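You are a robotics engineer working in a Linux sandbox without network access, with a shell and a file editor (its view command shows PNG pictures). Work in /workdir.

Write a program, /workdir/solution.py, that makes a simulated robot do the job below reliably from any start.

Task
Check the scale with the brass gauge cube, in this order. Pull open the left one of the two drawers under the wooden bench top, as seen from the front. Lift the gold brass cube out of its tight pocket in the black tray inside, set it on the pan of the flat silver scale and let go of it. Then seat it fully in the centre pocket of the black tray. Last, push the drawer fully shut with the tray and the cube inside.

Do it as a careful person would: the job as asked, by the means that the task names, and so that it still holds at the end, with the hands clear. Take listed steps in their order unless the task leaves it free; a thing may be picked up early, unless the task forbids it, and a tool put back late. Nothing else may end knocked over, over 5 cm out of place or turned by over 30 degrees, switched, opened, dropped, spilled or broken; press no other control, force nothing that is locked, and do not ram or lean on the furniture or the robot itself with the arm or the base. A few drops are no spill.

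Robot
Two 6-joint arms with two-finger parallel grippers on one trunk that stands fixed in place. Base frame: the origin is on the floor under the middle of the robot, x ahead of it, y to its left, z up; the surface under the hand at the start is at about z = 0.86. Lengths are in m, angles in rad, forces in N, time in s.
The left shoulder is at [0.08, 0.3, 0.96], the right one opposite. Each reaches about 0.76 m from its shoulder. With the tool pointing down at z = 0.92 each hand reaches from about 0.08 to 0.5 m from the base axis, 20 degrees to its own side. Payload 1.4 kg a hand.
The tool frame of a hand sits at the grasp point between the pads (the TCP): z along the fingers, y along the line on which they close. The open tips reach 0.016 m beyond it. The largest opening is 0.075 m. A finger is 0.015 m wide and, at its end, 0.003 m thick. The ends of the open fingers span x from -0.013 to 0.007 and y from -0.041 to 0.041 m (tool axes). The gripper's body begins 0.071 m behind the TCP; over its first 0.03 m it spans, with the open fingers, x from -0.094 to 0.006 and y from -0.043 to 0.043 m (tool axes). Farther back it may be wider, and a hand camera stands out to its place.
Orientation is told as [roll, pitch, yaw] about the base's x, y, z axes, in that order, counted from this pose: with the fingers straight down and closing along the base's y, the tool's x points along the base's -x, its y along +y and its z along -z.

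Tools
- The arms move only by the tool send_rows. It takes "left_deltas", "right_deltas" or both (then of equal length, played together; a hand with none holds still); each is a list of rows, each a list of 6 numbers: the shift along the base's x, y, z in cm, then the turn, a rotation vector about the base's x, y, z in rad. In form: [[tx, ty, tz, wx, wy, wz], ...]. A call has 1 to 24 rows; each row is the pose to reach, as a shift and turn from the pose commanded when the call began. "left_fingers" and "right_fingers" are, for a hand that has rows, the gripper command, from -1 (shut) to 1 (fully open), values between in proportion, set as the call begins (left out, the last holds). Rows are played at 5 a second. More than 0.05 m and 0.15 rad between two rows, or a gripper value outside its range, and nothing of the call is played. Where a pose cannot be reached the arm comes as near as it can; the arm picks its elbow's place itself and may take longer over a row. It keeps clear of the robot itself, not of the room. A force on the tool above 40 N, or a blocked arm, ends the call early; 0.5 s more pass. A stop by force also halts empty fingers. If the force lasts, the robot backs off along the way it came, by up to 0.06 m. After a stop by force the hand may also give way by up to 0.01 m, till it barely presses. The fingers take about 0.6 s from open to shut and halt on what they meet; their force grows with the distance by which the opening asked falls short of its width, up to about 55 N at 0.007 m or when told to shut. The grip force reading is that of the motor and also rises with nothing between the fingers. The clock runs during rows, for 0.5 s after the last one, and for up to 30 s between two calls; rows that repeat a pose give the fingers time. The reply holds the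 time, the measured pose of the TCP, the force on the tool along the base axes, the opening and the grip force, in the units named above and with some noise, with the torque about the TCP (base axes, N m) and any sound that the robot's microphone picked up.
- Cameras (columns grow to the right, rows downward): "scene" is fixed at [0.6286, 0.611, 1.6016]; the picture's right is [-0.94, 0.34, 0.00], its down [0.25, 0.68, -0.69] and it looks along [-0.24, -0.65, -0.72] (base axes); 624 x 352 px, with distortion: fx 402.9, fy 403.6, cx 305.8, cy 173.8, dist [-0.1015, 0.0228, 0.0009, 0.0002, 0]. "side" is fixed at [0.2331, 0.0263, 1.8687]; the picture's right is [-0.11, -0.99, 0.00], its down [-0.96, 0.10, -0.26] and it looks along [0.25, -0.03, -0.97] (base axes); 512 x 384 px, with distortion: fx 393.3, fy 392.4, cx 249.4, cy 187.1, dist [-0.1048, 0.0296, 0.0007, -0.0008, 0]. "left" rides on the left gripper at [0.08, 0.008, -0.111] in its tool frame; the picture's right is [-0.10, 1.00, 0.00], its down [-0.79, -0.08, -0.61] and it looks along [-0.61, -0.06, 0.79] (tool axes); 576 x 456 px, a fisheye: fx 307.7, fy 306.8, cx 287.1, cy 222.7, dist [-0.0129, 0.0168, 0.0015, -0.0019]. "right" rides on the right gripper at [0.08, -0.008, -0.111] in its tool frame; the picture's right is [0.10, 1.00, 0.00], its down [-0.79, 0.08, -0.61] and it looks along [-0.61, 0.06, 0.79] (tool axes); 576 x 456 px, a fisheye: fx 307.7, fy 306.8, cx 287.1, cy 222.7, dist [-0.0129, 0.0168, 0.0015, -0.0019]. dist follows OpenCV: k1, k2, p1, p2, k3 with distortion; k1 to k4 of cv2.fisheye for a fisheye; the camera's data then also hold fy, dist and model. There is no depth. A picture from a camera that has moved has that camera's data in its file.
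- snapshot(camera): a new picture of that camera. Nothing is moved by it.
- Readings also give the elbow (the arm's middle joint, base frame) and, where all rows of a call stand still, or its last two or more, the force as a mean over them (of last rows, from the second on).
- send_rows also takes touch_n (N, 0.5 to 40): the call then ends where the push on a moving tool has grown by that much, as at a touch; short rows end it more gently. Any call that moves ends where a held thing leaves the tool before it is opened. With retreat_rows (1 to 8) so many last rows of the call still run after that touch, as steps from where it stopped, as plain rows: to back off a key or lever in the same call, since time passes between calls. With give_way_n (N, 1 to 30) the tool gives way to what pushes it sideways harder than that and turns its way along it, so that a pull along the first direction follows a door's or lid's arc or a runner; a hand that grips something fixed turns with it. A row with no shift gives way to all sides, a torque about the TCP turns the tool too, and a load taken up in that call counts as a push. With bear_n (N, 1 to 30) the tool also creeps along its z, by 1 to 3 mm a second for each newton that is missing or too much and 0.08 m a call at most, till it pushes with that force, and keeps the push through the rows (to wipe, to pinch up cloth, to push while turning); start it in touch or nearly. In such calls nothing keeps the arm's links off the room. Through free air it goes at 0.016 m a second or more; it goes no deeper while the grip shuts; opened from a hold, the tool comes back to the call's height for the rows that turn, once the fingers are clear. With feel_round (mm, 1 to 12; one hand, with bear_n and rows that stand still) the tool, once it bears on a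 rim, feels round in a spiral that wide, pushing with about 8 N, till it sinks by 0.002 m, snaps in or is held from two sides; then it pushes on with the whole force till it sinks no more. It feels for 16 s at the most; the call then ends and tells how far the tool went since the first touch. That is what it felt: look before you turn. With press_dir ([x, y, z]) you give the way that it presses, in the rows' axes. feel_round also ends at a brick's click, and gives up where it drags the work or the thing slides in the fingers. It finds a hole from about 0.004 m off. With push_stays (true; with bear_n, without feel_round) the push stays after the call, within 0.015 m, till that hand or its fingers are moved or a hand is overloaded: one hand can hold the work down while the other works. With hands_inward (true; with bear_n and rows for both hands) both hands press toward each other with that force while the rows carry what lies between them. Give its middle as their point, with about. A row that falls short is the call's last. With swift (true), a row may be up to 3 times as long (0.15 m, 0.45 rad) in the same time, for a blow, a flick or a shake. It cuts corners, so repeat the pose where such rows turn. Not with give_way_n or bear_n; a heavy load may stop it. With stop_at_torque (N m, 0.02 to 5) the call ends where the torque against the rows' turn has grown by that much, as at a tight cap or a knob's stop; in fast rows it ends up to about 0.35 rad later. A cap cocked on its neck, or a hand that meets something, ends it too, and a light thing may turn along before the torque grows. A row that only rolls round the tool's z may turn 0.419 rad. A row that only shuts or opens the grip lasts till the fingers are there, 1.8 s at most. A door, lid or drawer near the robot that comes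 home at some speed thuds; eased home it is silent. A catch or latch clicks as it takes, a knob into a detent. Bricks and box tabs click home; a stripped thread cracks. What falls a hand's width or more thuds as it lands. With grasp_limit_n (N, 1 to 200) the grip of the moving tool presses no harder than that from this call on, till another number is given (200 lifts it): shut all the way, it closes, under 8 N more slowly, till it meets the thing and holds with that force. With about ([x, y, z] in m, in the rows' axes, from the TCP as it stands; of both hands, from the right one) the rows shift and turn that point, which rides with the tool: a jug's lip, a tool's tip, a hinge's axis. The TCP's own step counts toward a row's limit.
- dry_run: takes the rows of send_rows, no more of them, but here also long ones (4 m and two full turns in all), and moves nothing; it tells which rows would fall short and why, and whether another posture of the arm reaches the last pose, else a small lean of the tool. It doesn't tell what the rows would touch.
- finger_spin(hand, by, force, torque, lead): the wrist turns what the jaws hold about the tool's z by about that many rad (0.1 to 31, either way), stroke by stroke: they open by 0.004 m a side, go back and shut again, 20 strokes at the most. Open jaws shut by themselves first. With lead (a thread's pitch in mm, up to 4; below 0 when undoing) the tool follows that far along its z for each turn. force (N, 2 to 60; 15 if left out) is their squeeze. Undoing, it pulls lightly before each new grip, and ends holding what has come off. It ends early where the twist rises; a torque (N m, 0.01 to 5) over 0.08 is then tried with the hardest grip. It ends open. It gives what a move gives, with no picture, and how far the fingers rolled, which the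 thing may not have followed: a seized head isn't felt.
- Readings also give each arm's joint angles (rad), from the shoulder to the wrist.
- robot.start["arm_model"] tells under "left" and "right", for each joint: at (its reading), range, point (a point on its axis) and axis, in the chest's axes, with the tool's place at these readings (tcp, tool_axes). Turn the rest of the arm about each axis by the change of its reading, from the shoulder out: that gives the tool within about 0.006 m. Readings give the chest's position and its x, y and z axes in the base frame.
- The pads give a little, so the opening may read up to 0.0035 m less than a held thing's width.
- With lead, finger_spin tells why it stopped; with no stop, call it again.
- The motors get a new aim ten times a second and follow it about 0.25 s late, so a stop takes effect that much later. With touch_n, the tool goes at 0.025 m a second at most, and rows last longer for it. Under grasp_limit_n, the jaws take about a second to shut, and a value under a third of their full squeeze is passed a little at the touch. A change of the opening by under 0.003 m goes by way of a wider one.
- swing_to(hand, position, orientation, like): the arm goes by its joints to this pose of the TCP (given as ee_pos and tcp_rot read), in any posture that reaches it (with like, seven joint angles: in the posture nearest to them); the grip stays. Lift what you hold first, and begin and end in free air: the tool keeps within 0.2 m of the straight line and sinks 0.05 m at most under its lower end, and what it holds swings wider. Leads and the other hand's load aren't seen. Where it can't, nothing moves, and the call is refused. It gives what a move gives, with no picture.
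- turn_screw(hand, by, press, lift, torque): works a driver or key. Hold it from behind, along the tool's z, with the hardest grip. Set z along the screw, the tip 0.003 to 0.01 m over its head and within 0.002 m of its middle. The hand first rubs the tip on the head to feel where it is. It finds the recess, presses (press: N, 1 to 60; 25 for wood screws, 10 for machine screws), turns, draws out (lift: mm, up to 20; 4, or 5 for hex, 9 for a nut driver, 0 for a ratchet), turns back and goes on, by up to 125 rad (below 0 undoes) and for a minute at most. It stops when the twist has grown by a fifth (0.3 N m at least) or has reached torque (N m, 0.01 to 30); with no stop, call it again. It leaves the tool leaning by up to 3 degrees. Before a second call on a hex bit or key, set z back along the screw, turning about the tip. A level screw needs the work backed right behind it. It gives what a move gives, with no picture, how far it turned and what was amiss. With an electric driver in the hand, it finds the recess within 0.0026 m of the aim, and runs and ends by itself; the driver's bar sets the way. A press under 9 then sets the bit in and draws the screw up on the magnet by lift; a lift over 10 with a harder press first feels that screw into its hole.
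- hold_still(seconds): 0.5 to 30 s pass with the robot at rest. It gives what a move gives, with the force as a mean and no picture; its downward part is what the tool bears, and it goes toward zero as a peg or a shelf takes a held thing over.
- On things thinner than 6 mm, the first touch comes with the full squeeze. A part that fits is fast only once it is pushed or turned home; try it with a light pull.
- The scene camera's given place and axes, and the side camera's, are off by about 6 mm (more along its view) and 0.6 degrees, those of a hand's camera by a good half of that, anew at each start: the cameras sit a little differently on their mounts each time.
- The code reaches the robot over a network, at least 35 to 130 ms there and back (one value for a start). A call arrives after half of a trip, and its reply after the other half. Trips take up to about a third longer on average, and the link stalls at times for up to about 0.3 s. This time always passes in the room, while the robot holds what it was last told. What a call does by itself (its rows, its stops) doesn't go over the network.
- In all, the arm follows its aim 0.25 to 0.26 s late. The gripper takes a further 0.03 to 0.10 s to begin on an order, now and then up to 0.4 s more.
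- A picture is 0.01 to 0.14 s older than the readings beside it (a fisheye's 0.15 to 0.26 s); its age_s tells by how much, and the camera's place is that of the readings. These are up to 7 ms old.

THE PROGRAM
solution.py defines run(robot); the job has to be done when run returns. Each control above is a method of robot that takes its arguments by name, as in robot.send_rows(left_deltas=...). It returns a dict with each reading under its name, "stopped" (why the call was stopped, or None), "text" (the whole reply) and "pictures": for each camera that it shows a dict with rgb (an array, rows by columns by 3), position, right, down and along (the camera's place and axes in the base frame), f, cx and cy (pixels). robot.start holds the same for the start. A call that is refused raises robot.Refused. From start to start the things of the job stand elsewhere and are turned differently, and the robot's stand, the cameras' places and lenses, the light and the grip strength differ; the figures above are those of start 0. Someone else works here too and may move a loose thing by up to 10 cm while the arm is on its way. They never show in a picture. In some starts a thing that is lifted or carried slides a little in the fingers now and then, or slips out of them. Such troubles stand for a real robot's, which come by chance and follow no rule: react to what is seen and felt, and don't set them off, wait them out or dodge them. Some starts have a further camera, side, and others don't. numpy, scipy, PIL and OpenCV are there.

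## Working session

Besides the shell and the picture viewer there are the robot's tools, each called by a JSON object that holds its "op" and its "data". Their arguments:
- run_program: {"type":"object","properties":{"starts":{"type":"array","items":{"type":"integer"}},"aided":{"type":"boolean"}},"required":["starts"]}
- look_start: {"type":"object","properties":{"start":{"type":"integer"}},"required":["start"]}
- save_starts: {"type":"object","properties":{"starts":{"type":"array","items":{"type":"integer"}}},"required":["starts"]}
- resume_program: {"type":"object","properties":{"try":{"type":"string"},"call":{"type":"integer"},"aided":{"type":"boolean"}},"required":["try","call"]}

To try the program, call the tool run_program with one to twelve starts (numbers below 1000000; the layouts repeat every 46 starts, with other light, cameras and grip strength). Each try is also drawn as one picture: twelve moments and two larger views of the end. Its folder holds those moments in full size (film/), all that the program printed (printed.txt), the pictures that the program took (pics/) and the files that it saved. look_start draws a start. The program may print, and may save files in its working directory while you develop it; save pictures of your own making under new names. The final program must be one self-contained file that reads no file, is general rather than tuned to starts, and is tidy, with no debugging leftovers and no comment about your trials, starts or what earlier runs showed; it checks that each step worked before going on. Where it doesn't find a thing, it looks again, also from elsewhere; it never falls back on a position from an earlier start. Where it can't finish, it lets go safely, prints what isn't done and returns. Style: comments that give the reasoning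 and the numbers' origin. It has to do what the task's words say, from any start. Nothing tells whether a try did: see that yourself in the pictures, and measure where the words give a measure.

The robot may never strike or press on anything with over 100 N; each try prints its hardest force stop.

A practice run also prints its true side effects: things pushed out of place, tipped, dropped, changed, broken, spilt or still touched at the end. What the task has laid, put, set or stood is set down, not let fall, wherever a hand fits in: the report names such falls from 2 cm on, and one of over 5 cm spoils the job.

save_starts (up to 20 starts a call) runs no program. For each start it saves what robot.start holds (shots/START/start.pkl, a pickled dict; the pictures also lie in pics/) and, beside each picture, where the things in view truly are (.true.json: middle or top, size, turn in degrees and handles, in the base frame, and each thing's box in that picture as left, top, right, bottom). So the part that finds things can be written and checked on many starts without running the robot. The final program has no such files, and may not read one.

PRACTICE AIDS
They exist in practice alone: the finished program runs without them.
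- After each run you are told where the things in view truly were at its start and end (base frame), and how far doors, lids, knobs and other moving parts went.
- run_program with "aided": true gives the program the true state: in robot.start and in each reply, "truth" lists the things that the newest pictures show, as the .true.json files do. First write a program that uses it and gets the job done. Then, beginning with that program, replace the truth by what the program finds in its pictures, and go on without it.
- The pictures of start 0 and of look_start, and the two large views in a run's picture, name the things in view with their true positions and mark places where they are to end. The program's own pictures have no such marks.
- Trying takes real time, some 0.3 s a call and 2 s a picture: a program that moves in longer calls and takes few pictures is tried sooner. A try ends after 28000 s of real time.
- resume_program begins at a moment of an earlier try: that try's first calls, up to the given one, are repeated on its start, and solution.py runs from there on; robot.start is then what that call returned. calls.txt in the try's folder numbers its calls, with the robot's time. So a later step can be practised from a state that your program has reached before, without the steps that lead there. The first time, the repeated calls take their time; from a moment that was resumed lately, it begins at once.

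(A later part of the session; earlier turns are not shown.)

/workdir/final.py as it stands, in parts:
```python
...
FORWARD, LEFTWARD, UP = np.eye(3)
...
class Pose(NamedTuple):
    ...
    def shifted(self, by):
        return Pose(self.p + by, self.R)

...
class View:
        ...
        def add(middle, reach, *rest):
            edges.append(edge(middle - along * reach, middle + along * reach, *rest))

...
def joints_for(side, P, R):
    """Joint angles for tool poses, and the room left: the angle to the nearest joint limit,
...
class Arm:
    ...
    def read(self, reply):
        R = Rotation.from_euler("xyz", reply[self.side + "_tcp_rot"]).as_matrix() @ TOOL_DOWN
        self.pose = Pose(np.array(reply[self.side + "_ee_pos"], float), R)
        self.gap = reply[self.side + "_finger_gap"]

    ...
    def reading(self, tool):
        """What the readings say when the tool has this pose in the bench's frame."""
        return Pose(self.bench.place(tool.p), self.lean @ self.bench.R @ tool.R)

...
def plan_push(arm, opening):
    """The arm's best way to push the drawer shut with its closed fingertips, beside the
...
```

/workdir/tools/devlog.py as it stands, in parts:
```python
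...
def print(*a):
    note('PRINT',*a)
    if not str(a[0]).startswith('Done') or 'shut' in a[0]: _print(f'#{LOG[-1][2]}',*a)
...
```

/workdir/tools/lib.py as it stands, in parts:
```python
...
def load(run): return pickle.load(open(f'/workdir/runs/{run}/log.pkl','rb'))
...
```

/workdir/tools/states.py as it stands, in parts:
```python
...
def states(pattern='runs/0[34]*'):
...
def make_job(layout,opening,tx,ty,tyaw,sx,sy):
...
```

{"op": "run_program", "data": {"starts": [1040,1042,1044,1045,1046,1047,1048,1049,1050,1051,1052,1053], "aided": true}}

```text
start 1040: the program ran to its end; ended at 257 s after 153 calls; force stops 0; side effects: none; picture: runs/054_start1040/film.png
truly, at the start (base frame, m): left inspection bench drawer middle [0.819, -0.116, 0.737], slid to 0.0 (shut 0.0, open 0.445); parts scale pan top [0.768, -0.3, 0.878], turned -90.0 degrees; parts scale tare button middle [0.664, -0.355, 0.879], slid to -0.0 (shut 0.0, open 0.002)
truly, at the end (base frame, m): left inspection bench drawer middle [0.819, -0.116, 0.737], slid to -0.0 (shut 0.0, open 0.445); parts scale pan top [0.768, -0.3, 0.878], turned -90.0 degrees
truly, parts that move: left inspection bench drawer slides from 0 (shut) to 445 (open) mm: 0 at the start, 0 to 359.5 on the way, -0 at the end; parts scale tare button slides from 0 (shut) to 2 (open) mm: -0 at the start, -0 to -0 on the way, -0 at the end; press ram slides from 0 (shut) to 38 (open) mm: -0 at the start, -0 to -0 on the way, -0 at the end; press lever turns from 0 (shut) to 90 (open) degrees: -0 at the start, -0 to -0 on the way, -0 at the end; right inspection bench drawer slides from 0 (shut) to 445 (open) mm: 0 at the start, 0 to 0 on the way, 0 at the end
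#152 Done: shut the drawer.

start 1042: the program ran to its end; ended at 289 s after 155 calls; force stops 0; side effects: none; picture: runs/054_start1042/film.png
truly, at the start (base frame, m): left inspection bench drawer middle [0.78, -0.167, 0.737], slid to 0.0 (shut 0.0, open 0.445); parts scale pan top [0.614, -0.26, 0.878], turned -135.0 degrees; parts scale tare button middle [0.501, -0.226, 0.879], slid to -0.0 (shut 0.0, open 0.002); parts scale middle [0.601, -0.247, 0.869], turned -135.0 degrees; hand brush middle [0.247, -0.502, 0.899], turned -132.0 degrees; inspection card middle [0.467, -0.636, 0.86], turned -131.0 degrees; right inspection bench drawer middle [0.28, -0.667, 0.737], slid to 0.0 (shut 0.0, open 0.445); blue cube tray middle [0.771, -0.064, 0.865], turned -135.0 degrees
truly, at the end (base frame, m): left inspection bench drawer middle [0.78, -0.167, 0.737], slid to -0.0 (shut 0.0, open 0.445); brass cube middle [0.773, -0.13, 0.727], turned -45.0 degrees; parts scale pan top [0.614, -0.26, 0.878], turned -135.0 degrees; black sample tray middle centre pocket top [0.773, -0.132, 0.715], turned -135.0 degrees; hand brush middle [0.247, -0.502, 0.899], turned -132.0 degrees; inspection card middle [0.467, -0.636, 0.86], turned -131.0 degrees; parts scale tare button middle [0.501, -0.226, 0.879], slid to -0.0 (shut 0.0, open 0.002); right inspection bench drawer middle [0.28, -0.667, 0.737], slid to 0.0 (shut 0.0, open 0.445); reject dish middle [0.396, -0.792, 0.881], turned -135.0 degrees
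truly, parts that move: left inspection bench drawer slides from 0 (shut) to 445 (open) mm: 0 at the start, 0 to 365 on the way, -0 at the end; parts scale tare button slides from 0 (shut) to 2 (open) mm: -0 at the start, -0 to -0 on the way, -0 at the end; right inspection bench drawer slides from 0 (shut) to 445 (open) mm: 0 at the start, 0 to 0 on the way, 0 at the end; press ram slides from 0 (shut) to 38 (open) mm: -0 at the start, -0 to -0 on the way, -0 at the end; press lever turns from 0 (shut) to 90 (open) degrees: -0 at the start, -0 to -0 on the way, -0 at the end
#154 Done: shut the drawer.

start 1044: the program ran to its end; ended at 253 s after 129 calls; force stops 0; side effects: none; picture: runs/054_start1044/film.png
truly, at the start (base frame, m): left inspection bench drawer middle [0.816, -0.131, 0.737], slid to 0.0 (shut 0.0, open 0.445); parts scale pan top [0.649, -0.225, 0.878], turned -135.0 degrees; parts scale tare button middle [0.537, -0.19, 0.879], slid to -0.0 (shut 0.0, open 0.002); hand brush middle [0.283, -0.467, 0.899], turned -132.0 degrees; parts scale middle [0.636, -0.212, 0.869], turned -135.0 degrees; inspection card middle [0.502, -0.601, 0.86], turned -131.0 degrees; right inspection bench drawer middle [0.315, -0.632, 0.737], slid to 0.0 (shut 0.0, open 0.445)
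truly, at the end (base frame, m): left inspection bench drawer middle [0.816, -0.131, 0.737], slid to 0.0 (shut 0.0, open 0.445); brass cube middle [0.809, -0.333, 0.727], turned -46.0 degrees; parts scale pan top [0.649, -0.225, 0.878], turned -135.0 degrees; hand brush middle [0.283, -0.467, 0.899], turned -132.0 degrees; inspection card middle [0.502, -0.601, 0.86], turned -131.0 degrees; right inspection bench drawer middle [0.315, -0.632, 0.737], slid to 0.0 (shut 0.0, open 0.445); reject dish middle [0.431, -0.757, 0.881], turned -135.0 degrees; microfibre cloth middle [0.096, -0.777, 0.863]; parts scale tare button middle [0.537, -0.19, 0.879], slid to -0.0 (shut 0.0, open 0.002)
truly, parts that move: left inspection bench drawer slides from 0 (shut) to 445 (open) mm: 0 at the start, 0 to 419.9 on the way, 0 at the end; parts scale tare button slides from 0 (shut) to 2 (open) mm: -0 at the start, -0 to -0 on the way, -0 at the end; right inspection bench drawer slides from 0 (shut) to 445 (open) mm: 0 at the start, 0 to 0 on the way, 0 at the end; press ram slides from 0 (shut) to 38 (open) mm: -0 at the start, -0 to -0 on the way, -0 at the end; press lever turns from 0 (shut) to 90 (open) degrees: -0 at the start, -0 to -0 on the way, -0 at the end
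#128 Done: shut the drawer.

start 1045: the program ran to its end; ended at 282 s after 164 calls; force stops 0; side effects: none; picture: runs/054_start1045/film.png
truly, at the start (base frame, m): left inspection bench drawer middle [0.819, -0.016, 0.737], slid to 0.0 (shut 0.0, open 0.445); parts scale pan top [0.768, -0.2, 0.878], turned -90.0 degrees; blue cube tray middle [0.74, 0.05, 0.865], turned -90.0 degrees
truly, at the end (base frame, m): left inspection bench drawer middle [0.819, -0.016, 0.737], slid to -0.0 (shut 0.0, open 0.445); parts scale pan top [0.768, -0.2, 0.878], turned -90.0 degrees
truly, parts that move: left inspection bench drawer slides from 0 (shut) to 445 (open) mm: 0 at the start, 0 to 375.2 on the way, -0 at the end; parts scale tare button slides from 0 (shut) to 2 (open) mm: -0 at the start, -0 to -0 on the way, -0 at the end; press ram slides from 0 (shut) to 38 (open) mm: -0 at the start, -0 to -0 on the way, -0 at the end; press lever turns from 0 (shut) to 90 (open) degrees: -0 at the start, -0 to -0 on the way, -0 at the end
#163 Done: shut the drawer.

start 1046: the program ran to its end; ended at 326 s after 187 calls; force stops 0; side effects: none; picture: runs/054_start1046/film.png
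truly, at the start (base frame, m): left inspection bench drawer middle [0.819, -0.016, 0.737], slid to 0.0 (shut 0.0, open 0.445); parts scale pan top [0.768, -0.2, 0.878], turned -90.0 degrees; parts scale tare button middle [0.664, -0.255, 0.879], slid to -0.0 (shut 0.0, open 0.002)
truly, at the end (base frame, m): left inspection bench drawer middle [0.819, -0.016, 0.737], slid to -0.0 (shut 0.0, open 0.445); brass cube middle [0.877, -0.161, 0.727], turned 87.0 degrees; parts scale pan top [0.768, -0.2, 0.878], turned -90.0 degrees
truly, parts that move: left inspection bench drawer slides from 0 (shut) to 445 (open) mm: 0 at the start, 0 to 346.8 on the way, -0 at the end; parts scale tare button slides from 0 (shut) to 2 (open) mm: -0 at the start, -0 to -0 on the way, -0 at the end; press ram slides from 0 (shut) to 38 (open) mm: -0 at the start, -0 to -0 on the way, -0 at the end; press lever turns from 0 (shut) to 90 (open) degrees: -0 at the start, -0 to -0 on the way, -0 at the end
#37 Setback: the cube has slipped out of the fingers.
#55 Setback: the cube has slipped out of the fingers.
#186 Done: shut the drawer.

start 1047: the program ran to its end; ended at 352 s after 200 calls; force stops 0; side effects: none; picture: runs/054_start1047/film.png
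truly, at the start (base frame, m): left inspection bench drawer middle [0.816, -0.131, 0.737], slid to 0.0 (shut 0.0, open 0.445); parts scale pan top [0.649, -0.225, 0.878], turned -135.0 degrees; hand brush middle [0.282, -0.468, 0.899], turned -132.0 degrees; parts scale middle [0.636, -0.212, 0.869], turned -135.0 degrees; inspection card middle [0.502, -0.601, 0.86], turned -131.0 degrees; right inspection bench drawer middle [0.315, -0.632, 0.737], slid to 0.0 (shut 0.0, open 0.445)
truly, at the end (base frame, m): left inspection bench drawer middle [0.816, -0.131, 0.737], slid to -0.0 (shut 0.0, open 0.445); brass cube middle [0.749, -0.156, 0.727], turned -135.0 degrees; parts scale pan top [0.649, -0.225, 0.878], turned -135.0 degrees; black sample tray middle centre pocket top [0.749, -0.158, 0.715], turned -136.0 degrees; hand brush middle [0.282, -0.468, 0.899], turned -132.0 degrees; inspection card middle [0.502, -0.601, 0.86], turned -131.0 degrees; right inspection bench drawer middle [0.315, -0.632, 0.737], slid to 0.0 (shut 0.0, open 0.445); microfibre cloth middle [0.096, -0.777, 0.863]; reject dish middle [0.431, -0.757, 0.881], turned -135.0 degrees
truly, parts that move: left inspection bench drawer slides from 0 (shut) to 445 (open) mm: 0 at the start, 0 to 398 on the way, -0 at the end; right inspection bench drawer slides from 0 (shut) to 445 (open) mm: 0 at the start, 0 to 0 on the way, 0 at the end; parts scale tare button slides from 0 (shut) to 2 (open) mm: -0 at the start, -0 to -0 on the way, -0 at the end; press ram slides from 0 (shut) to 38 (open) mm: -0 at the start, -0 to -0 on the way, -0 at the end; press lever turns from 0 (shut) to 90 (open) degrees: -0 at the start, -0 to -0 on the way, -0 at the end
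#25 Setback: the tray has been moved.
#199 Done: shut the drawer.

start 1048: the program ran to its end; ended at 260 s after 142 calls; force stops 2, the hardest at 40 N; side effects: none; picture: runs/054_start1048/film.png
truly, at the start (base frame, m): left inspection bench drawer middle [0.851, -0.167, 0.737], slid to 0.0 (shut 0.0, open 0.445); parts scale pan top [0.684, -0.26, 0.878], turned -135.0 degrees; parts scale tare button middle [0.572, -0.226, 0.879], slid to -0.0 (shut 0.0, open 0.002); hand brush middle [0.318, -0.502, 0.899], turned -132.0 degrees; parts scale middle [0.672, -0.247, 0.869], turned -135.0 degrees
truly, at the end (base frame, m): left inspection bench drawer middle [0.851, -0.167, 0.737], slid to -0.0 (shut 0.0, open 0.445); brass cube middle [0.848, -0.364, 0.727], turned -45.0 degrees; parts scale pan top [0.684, -0.26, 0.878], turned -135.0 degrees; hand brush middle [0.318, -0.502, 0.899], turned -132.0 degrees; inspection card middle [0.537, -0.636, 0.86], turned -131.0 degrees; right inspection bench drawer middle [0.35, -0.667, 0.737], slid to 0.0 (shut 0.0, open 0.445); parts scale tare button middle [0.572, -0.226, 0.879], slid to -0.0 (shut 0.0, open 0.002)
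truly, parts that move: left inspection bench drawer slides from 0 (shut) to 445 (open) mm: 0 at the start, 0 to 442.1 on the way, -0 at the end; parts scale tare button slides from 0 (shut) to 2 (open) mm: -0 at the start, -0 to -0 on the way, -0 at the end; right inspection bench drawer slides from 0 (shut) to 445 (open) mm: 0 at the start, 0 to 0 on the way, 0 at the end; press ram slides from 0 (shut) to 38 (open) mm: -0 at the start, -0 to -0 on the way, -0 at the end; press lever turns from 0 (shut) to 90 (open) degrees: -0 at the start, -0 to -0 on the way, -0 at the end
#141 Done: shut the drawer.

start 1049: the program ran to its end; ended at 397 s after 223 calls; force stops 0; side effects: none; picture: runs/054_start1049/film.png
truly, at the start (base frame, m): left inspection bench drawer middle [0.819, -0.016, 0.737], slid to 0.0 (shut 0.0, open 0.445); parts scale pan top [0.768, -0.2, 0.878], turned -90.0 degrees; parts scale tare button middle [0.664, -0.255, 0.879], slid to -0.0 (shut 0.0, open 0.002)
truly, at the end (base frame, m): left inspection bench drawer middle [0.819, -0.016, 0.737], slid to -0.0 (shut 0.0, open 0.445); parts scale pan top [0.768, -0.2, 0.878], turned -90.0 degrees
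truly, parts that move: left inspection bench drawer slides from 0 (shut) to 445 (open) mm: 0 at the start, 0 to 370.1 on the way, -0 at the end; parts scale tare button slides from 0 (shut) to 2 (open) mm: -0 at the start, -0 to -0 on the way, -0 at the end; press ram slides from 0 (shut) to 38 (open) mm: -0 at the start, -0 to -0 on the way, -0 at the end; press lever turns from 0 (shut) to 90 (open) degrees: -0 at the start, -0 to -0 on the way, -0 at the end
#35 Setback: the cube has slipped out of the fingers.
#54 Setback: the cube has slipped out of the fingers.
#74 Setback: the scale has been moved.
#222 Done: shut the drawer.

start 1050: the program ran to its end; ended at 281 s after 157 calls; force stops 0; side effects: none; picture: runs/054_start1050/film.png
truly, at the start (base frame, m): left inspection bench drawer middle [0.819, 0.184, 0.737], slid to 0.0 (shut 0.0, open 0.445); parts scale pan top [0.768, 0.0, 0.878], turned -90.0 degrees; hand brush middle [0.68, -0.43, 0.899], turned -87.0 degrees; parts scale tare button middle [0.664, -0.055, 0.879], slid to -0.0 (shut 0.0, open 0.002)
truly, at the end (base frame, m): left inspection bench drawer middle [0.819, 0.184, 0.737], slid to -0.0 (shut 0.0, open 0.445); brass cube middle [0.79, -0.071, 0.727], turned -89.0 degrees; parts scale pan top [0.768, 0.0, 0.878], turned -90.0 degrees
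truly, parts that move: left inspection bench drawer slides from 0 (shut) to 445 (open) mm: 0 at the start, 0 to 377.2 on the way, -0 at the end; parts scale tare button slides from 0 (shut) to 2 (open) mm: -0 at the start, -0 to -0 on the way, -0 at the end; press ram slides from 0 (shut) to 38 (open) mm: -0 at the start, -0 to -0 on the way, -0 at the end; press lever turns from 0 (shut) to 90 (open) degrees: -0 at the start, -0 to -0 on the way, -0 at the end
#156 Done: shut the drawer.

start 1051: the program ran to its end; ended at 365 s after 223 calls; force stops 0; side effects: none; picture: runs/054_start1051/film.png
truly, at the start (base frame, m): left inspection bench drawer middle [0.869, 0.034, 0.737], slid to 0.0 (shut 0.0, open 0.445); parts scale pan top [0.818, -0.15, 0.878], turned -90.0 degrees
truly, at the end (base frame, m): left inspection bench drawer middle [0.869, 0.034, 0.737], slid to -0.0 (shut 0.0, open 0.445); brass cube middle [0.907, -0.101, 0.727], turned 4.0 degrees; parts scale pan top [0.818, -0.15, 0.878], turned -90.0 degrees
truly, parts that move: left inspection bench drawer slides from 0 (shut) to 445 (open) mm: 0 at the start, 0 to 419.2 on the way, -0 at the end; parts scale tare button slides from 0 (shut) to 2 (open) mm: -0 at the start, -0 to -0 on the way, -0 at the end; press ram slides from 0 (shut) to 38 (open) mm: -0 at the start, -0 to -0 on the way, -0 at the end
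#111 Setback: the cube has slipped out of the fingers.
#222 Done: shut the drawer.

start 1052: the program ran to its end; ended at 267 s after 154 calls; force stops 0; side effects: none; picture: runs/054_start1052/film.png
truly, at the start (base frame, m): left inspection bench drawer middle [0.819, -0.016, 0.737], slid to 0.0 (shut 0.0, open 0.445); parts scale pan top [0.768, -0.2, 0.878], turned -90.0 degrees; blue cube tray middle [0.74, 0.05, 0.865], turned -90.0 degrees
truly, at the end (base frame, m): left inspection bench drawer middle [0.819, -0.016, 0.737], slid to -0.0 (shut 0.0, open 0.445); parts scale pan top [0.768, -0.2, 0.878], turned -90.0 degrees
truly, parts that move: left inspection bench drawer slides from 0 (shut) to 445 (open) mm: 0 at the start, 0 to 377.4 on the way, -0 at the end; parts scale tare button slides from 0 (shut) to 2 (open) mm: -0 at the start, -0 to -0 on the way, -0 at the end; press ram slides from 0 (shut) to 38 (open) mm: -0 at the start, -0 to -0 on the way, -0 at the end; press lever turns from 0 (shut) to 90 (open) degrees: -0 at the start, -0 to -0 on the way, -0 at the end
#153 Done: shut the drawer.

start 1053: the program ran to its end; ended at 413 s after 239 calls; force stops 0; side effects: none; picture: runs/054_start1053/film.png
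truly, at the start (base frame, m): left inspection bench drawer middle [0.819, 0.084, 0.737], slid to 0.0 (shut 0.0, open 0.445); parts scale pan top [0.768, -0.1, 0.878], turned -90.0 degrees; parts scale tare button middle [0.664, -0.155, 0.879], slid to -0.0 (shut 0.0, open 0.002); blue cube tray middle [0.74, 0.15, 0.865], turned -90.0 degrees; hand brush middle [0.68, -0.53, 0.899], turned -87.0 degrees; parts scale middle [0.75, -0.1, 0.869], turned -90.0 degrees
truly, at the end (base frame, m): left inspection bench drawer middle [0.819, 0.084, 0.737], slid to -0.0 (shut 0.0, open 0.445); brass cube middle [0.874, -0.065, 0.727], turned -88.0 degrees; parts scale pan top [0.768, -0.1, 0.878], turned -90.0 degrees
truly, parts that move: left inspection bench drawer slides from 0 (shut) to 445 (open) mm: 0 at the start, 0 to 437.8 on the way, -0 at the end; parts scale tare button slides from 0 (shut) to 2 (open) mm: -0 at the start, -0 to -0 on the way, -0 at the end; press ram slides from 0 (shut) to 38 (open) mm: -0 at the start, -0 to -0 on the way, -0 at the end; press lever turns from 0 (shut) to 90 (open) degrees: -0 at the start, -0 to -0 on the way, -0 at the end
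#83 Setback: the scale is not where it was.
#238 Done: shut the drawer.
```

```bash
cd /workdir && for d in runs/054_start*; do echo "${d#runs/054_start} $(grep inspect $d/log.txt | sed 's/az.*TRUE/TRUE/' | tr -s ' ' | tr '\n' ';' | cut -c1-200) picks $(grep -c 'grip<pick' $d/log.txt)"; done; python3 tools/oc2.py 054 | tr -d "'" | sed 's/br\[-42, -42\] //; s/st\[-42, 42\]//'; for r in 054_start1048 051_start1036; do echo == $r; sed -n '/Done: seat/,$p' runs/$r/log.txt | cut -c1-230; done
```

```text
1040  inspect True TRUE cube rel [-0.1 -1. 12. ] yaw 0.0 tilt 0; picks 3
1042  inspect True TRUE cube rel [-1.4 1.4 12. ] yaw 0.0 tilt 0; picks 3
1044  inspect True TRUE cube rel [-1.4 1.4 12. ] yaw -1.0 tilt 0; picks 2
1045  inspect True TRUE cube rel [-1. 1. 12.] yaw 0.0 tilt 0; picks 3
1046  inspect True TRUE cube rel [-1. -0. 12.] yaw -1.0 tilt 0; picks 5
1047  inspect True TRUE cube rel [-1.4 -0. 12. ] yaw 1.0 tilt 0; picks 4
1048  inspect True TRUE cube rel [-2.1 0.7 12. ] yaw 0.0 tilt 0; picks 2
1049  inspect True TRUE cube rel [-2. 2. 12.] yaw -44.0 tilt 90; picks 6
1050  inspect True TRUE cube rel [-1. 1. 12.] yaw 0.0 tilt 0; picks 3
1051  inspect True TRUE cube rel [ 0.1 2. 12. ] yaw 0.0 tilt 0; picks 5
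1052  inspect True TRUE cube rel [-2. 2. 12.] yaw 0.0 tilt 0; picks 3
1053  inspect True TRUE cube rel [ 0. 1. 12.] yaw 2.0 tilt 0; picks 5
054 1040 pl[42, 42]  
054 1042 pl[42, 42]  
054 1044 pl[42, 42]  
054 1045 pl[42, 42]  
054 1046 pl[42, 42]  [(withdraw<pick, [-42, -49, 15]), (withdraw<pick, [-36, -47, 15])]
054 1047 pl[42, 42]  
054 1048 pl[42, 42]  
054 1049 pl[42, 42]  [(withdraw<pick, [-40, -42, 14])]
054 1050 pl[42, 42]  
054 1051 pl[42, 42]  
054 1052 pl[42, 42]  
054 1053 pl[42, 42]  
== 054_start1048
PRINT Done: seat the cube in the centre pocket.
#131 t=223.6 r travel<park<shut_drawer n=15 d=[-250.6 -379.2  264.2] p=[0.2394, -0.4389, 1.109] F=[0.9, 1.4, 0.1] gap=0.0751/0.0  
#132 t=229.8 l travel<shut_drawer n=23 d=[  69.4 -234.8 -240.8] p=[0.3116, 0.2046, 0.8587] F=[4.4, -0.3, 0.6] gap=0.0/15.3  
#133 t=231.8 l shut_drawer n=7 d=[  0.   0. -70.] p=[0.3109, 0.2048, 0.7913] F=[-0.3, 0.1, 3.3] gap=0.0/15.2  
#134 t=237.3 l shut_drawer n=24 d=[ 116.3 -116.3   -2.2] p=[0.4088, 0.1053, 0.7735] F=[-3.8, 3.2, 4.8] gap=0.0/15.2  
#135 t=242.8 l shut_drawer n=24 d=[ 114.8 -114.8   -4. ] p=[0.5302, -0.0171, 0.7695] F=[-7.7, 6.7, 5.0] gap=0.0/14.5  
#136 t=246.9 l shut_drawer n=18 d=[ 85.  -85.   -4.6] p=[0.6207, -0.1074, 0.7658] F=[-12.7, 9.6, 6.1] gap=0.0/14.8  
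#137 t=248.7 l press<shut_drawer n=6 d=[0. 0. 0.] p=[0.6296, -0.1167, 0.7664] F=[-8.6, 7.1, 2.9] gap=0.0/14.5  
#138 t=250.5 l press<shut_drawer n=6 d=[0. 0. 0.] p=[0.6408, -0.1277, 0.7702] F=[-5.9, 4.1, 2.2] gap=0.0/15.0  
#139 t=251.9 l press<shut_drawer n=6 d=[0. 0. 0.] p=[0.6499, -0.1332, 0.7872] F=[-4.3, 2.3, 1.9] gap=0.0/0.3 stopped in row 5 (left hand): the force on the tool passed its limit at 40 N (the readings are from after the stop); the 
#140 t=253.1 l press<shut_drawer n=6 d=[0. 0. 0.] p=[0.6499, -0.1331, 0.7873] F=[-5.9, 3.1, 1.1] gap=0.0/0.4 stopped in row 4 (left hand): the force on the tool passed its limit at 40 N (the readings are from after the stop); the 
#141 t=254.6 l shut_drawer n=5 d=[-70.7  70.7   0. ] p=[0.5776, -0.0633, 0.7748] F=[5.7, -4.3, -5.7] gap=0.0/0.0  
PRINT Done: shut the drawer.
#142 t=259.9 l travel<park<let_go n=23 d=[-339.2  502.4  312.7] p=[0.2438, 0.4384, 1.1019] F=[2.3, -0.8, 3.3] gap=0.0/0.1  
== 051_start1036
PRINT Done: seat the cube in the centre pocket.
#146 t=244.8 r travel<park<shut_drawer n=17 d=[-219.1 -394.4  272.1] p=[0.2429, -0.4403, 1.1087] F=[1.6, -0.5, -0.6] gap=0.0749/0.0  
#147 t=251.3 l travel<shut_drawer n=23 d=[  90.  -255.4 -233.9] p=[0.3331, 0.186, 0.8682] F=[1.8, 0.2, 2.2] gap=0.0009/0.0  
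#148 t=253.5 l shut_drawer n=8 d=[ -0.   0. -70.] p=[0.3315, 0.1834, 0.7983] F=[-0.6, -0.2, 2.1] gap=0.0009/0.0  
#149 t=259.1 l shut_drawer n=24 d=[ 129.  -129.    -2.8] p=[0.4441, 0.0704, 0.7783] F=[-4.2, 4.4, 2.5] gap=0.0003/0.1  
#150 t=264.4 l shut_drawer n=24 d=[ 130.5 -130.5   -5.2] p=[0.5837, -0.0701, 0.7763] F=[-6.6, 4.7, 4.0] gap=0.0003/0.1  
#151 t=266.6 l shut_drawer n=8 d=[ 39.2 -39.2  -2.9] p=[0.6245, -0.1106, 0.7747] F=[-10.8, 9.4, 6.4] gap=0.0004/0.0  
#152 t=268.4 l press<shut_drawer n=6 d=[0. 0. 0.] p=[0.6345, -0.1201, 0.7755] F=[-5.6, 4.9, 2.1] gap=0.0004/0.0  
#153 t=270.0 l press<shut_drawer n=6 d=[0. 0. 0.] p=[0.6478, -0.1283, 0.7959] F=[-1.4, 1.2, 0.1] gap=0.0005/0.2 stopped in row 6 (left hand): the force on the tool passed its limit at 43 N (the readings are from after the stop); t
#154 t=271.2 l press<shut_drawer n=6 d=[0. 0. 0.] p=[0.6479, -0.1283, 0.796] F=[-3.1, 2.2, 1.1] gap=0.0005/0.0 stopped in row 4 (left hand): the force on the tool passed its limit at 40 N (the readings are from after the stop); th
#155 t=272.8 l shut_drawer n=5 d=[-70.7  70.7   0. ] p=[0.5754, -0.0602, 0.7836] F=[4.3, -3.4, -5.8] gap=0.0005/0.0  
PRINT Done: shut the drawer.
#156 t=278.0 l travel<park<let_go n=23 d=[-337.2  497.6  304. ] p=[0.2441, 0.4393, 1.0991] F=[0.3, 2.2, -0.4] gap=0.0005/0.1  
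```

```bash
cd /workdir && cat > /tmp/p1.py <<'EOF'
exec(open('/workdir/tools/states.py').read())
S=pickle.load(open('/tmp/states.pkl','rb')); seen=set()
for name,lay,st in S:
    job=make_job(lay,*st); room=job.room; B=job.arms[0].bench
    key=(round(B.p[0],3),round(B.p[1],3),round(B.yaw,1),round(st[0]/0.04))
    if key in seen: continue
    seen.add(key); out=f'{key[0]} {key[1]} {key[2]} open {room.opening:.2f}:'
    for opening in room.opening*np.linspace(1,0.5,6)[:4]:
        out+=' |'
        for arm in job.arms:
            c,way=plan_push(arm,opening+0.015)
            r=joints_for(arm.side,*arm.reading(way[-1].shifted(0.02*FORWARD)))[1]
            out+=f' {arm.side[0]}{min(c,999):.0f}/{r:.1f}'
    print(out)
EOF
python3 /tmp/p1.py
```

```text
0.676 0.034 -0.0 open 0.42: | l6/0.5 r6/0.5 | l5/0.5 r5/0.6 | l5/0.5 r5/0.6 | l5/0.6 r5/0.6
0.626 -0.016 -0.0 open 0.37: | l6/0.5 r6/0.5 | l5/0.6 r5/0.6 | l5/0.5 r5/0.5 | l5/0.6 r5/0.6
0.643 -0.03 -0.8 open 0.37: | l6/0.5 r24/0.2 | l5/0.5 r22/0.6 | l5/0.5 r6/0.3 | l5/0.5 r5/0.3
0.679 0.006 -0.8 open 0.43: | l6/0.6 r999/0.6 | l5/0.6 r92/0.4 | l5/0.6 r15/0.3 | l5/0.6 r6/0.3
0.679 0.006 -0.8 open 0.35: | l5/0.6 r21/0.4 | l5/0.6 r6/0.3 | l5/0.6 r6/0.3 | l5/0.5 r5/0.3
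0.714 -0.03 -0.8 open 0.44: | l5/0.1 r88/0.4 | l5/0.1 r13/0.4 | l5/0.1 r6/0.4 | l5/0.1 r5/0.4
0.626 0.184 -0.0 open 0.37: | l6/0.6 r6/0.6 | l5/0.6 r5/0.6 | l5/0.6 r5/0.6 | l5/0.6 r5/0.6
0.626 0.084 -0.0 open 0.35: | l5/0.5 r5/0.5 | l5/0.5 r5/0.5 | l5/0.5 r5/0.5 | l5/0.5 r5/0.5
0.714 -0.03 -0.8 open 0.41: | l5/0.1 r22/0.4 | l5/0.1 r6/0.4 | l5/0.1 r6/0.4 | l5/0.2 r5/0.4
0.643 -0.171 -0.8 open 0.38: | l999/-0.7 r6/0.5 | l999/-0.7 r5/0.5 | l999/-0.7 r5/0.5 | l999/-0.7 r5/0.5
0.679 0.006 -0.8 open 0.40: | l5/0.6 r158/0.4 | l5/0.6 r21/0.4 | l5/0.6 r6/0.3 | l4/0.6 r6/0.3
0.676 0.334 -0.0 open 0.42: | l5/0.3 r999/0.3 | l5/0.3 r21/0.3 | l4/0.3 r21/0.3 | l4/0.3 r21/0.3
0.714 0.041 -0.8 open 0.42: | l5/0.5 r999/0.5 | l5/0.5 r22/0.3 | l4/0.5 r22/0.3 | l4/0.5 r6/0.3
0.75 0.006 -0.8 open 0.44: | l6/0.0 r999/0.3 | l5/0.2 r22/0.3 | l5/0.0 r6/0.4 | l5/0.2 r5/0.4
0.626 0.184 -0.0 open 0.38: | l6/0.6 r9/0.6 | l5/0.6 r5/0.6 | l5/0.6 r5/0.6 | l5/0.6 r5/0.6
0.714 -0.1 -0.8 open 0.40: | l999/-0.7 r6/0.5 | l999/-0.7 r5/0.5 | l999/-0.7 r5/0.5 | l999/-0.7 r5/0.5
0.626 -0.116 -0.0 open 0.33: | l5/0.5 r5/0.4 | l5/0.6 r5/0.5 | l5/0.6 r5/0.4 | l5/0.5 r5/0.4
0.643 -0.1 -0.8 open 0.38: | l6/0.2 r6/0.4 | l5/0.2 r6/0.4 | l5/0.2 r5/0.4 | l5/0.2 r5/0.4
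0.626 0.084 -0.0 open 0.44: | l999/0.7 r999/1.1 | l999/0.5 r999/0.5 | l5/0.5 r5/0.5 | l5/0.5 r5/0.5
```

```bash
cd /workdir && cat build.sh && ls && wc -l src/*.py && ls runs | tail -5
```

```text
cd /workdir; cat src/[0-9][0-9]_*.py > final.py; if [ "$1" = final ]; then cp final.py solution.py; else cat final.py tools/devlog.py > solution.py; fi; python3 -c "import solution"
build.sh
final.py
pics
runs
shots
solution.py
src
src_v1
src_v10
src_v11
src_v12
src_v13
src_v2
src_v3
src_v4
src_v5
src_v6
src_v7
src_v8
src_v9
start0
tools
trayset.pkl
  101 src/10_geometry.py
   28 src/20_world.py
  284 src/30_vision.py
  118 src/35_finding.py
   99 src/36_bench.py
   82 src/40_arm.py
  138 src/50_room.py
  255 src/60_motion.py
  119 src/70_plan.py
  122 src/72_transfer.py
  530 src/80_job.py
   18 src/90_run.py
 1894 total
054_start1049
054_start1050
054_start1051
054_start1052
054_start1053
```

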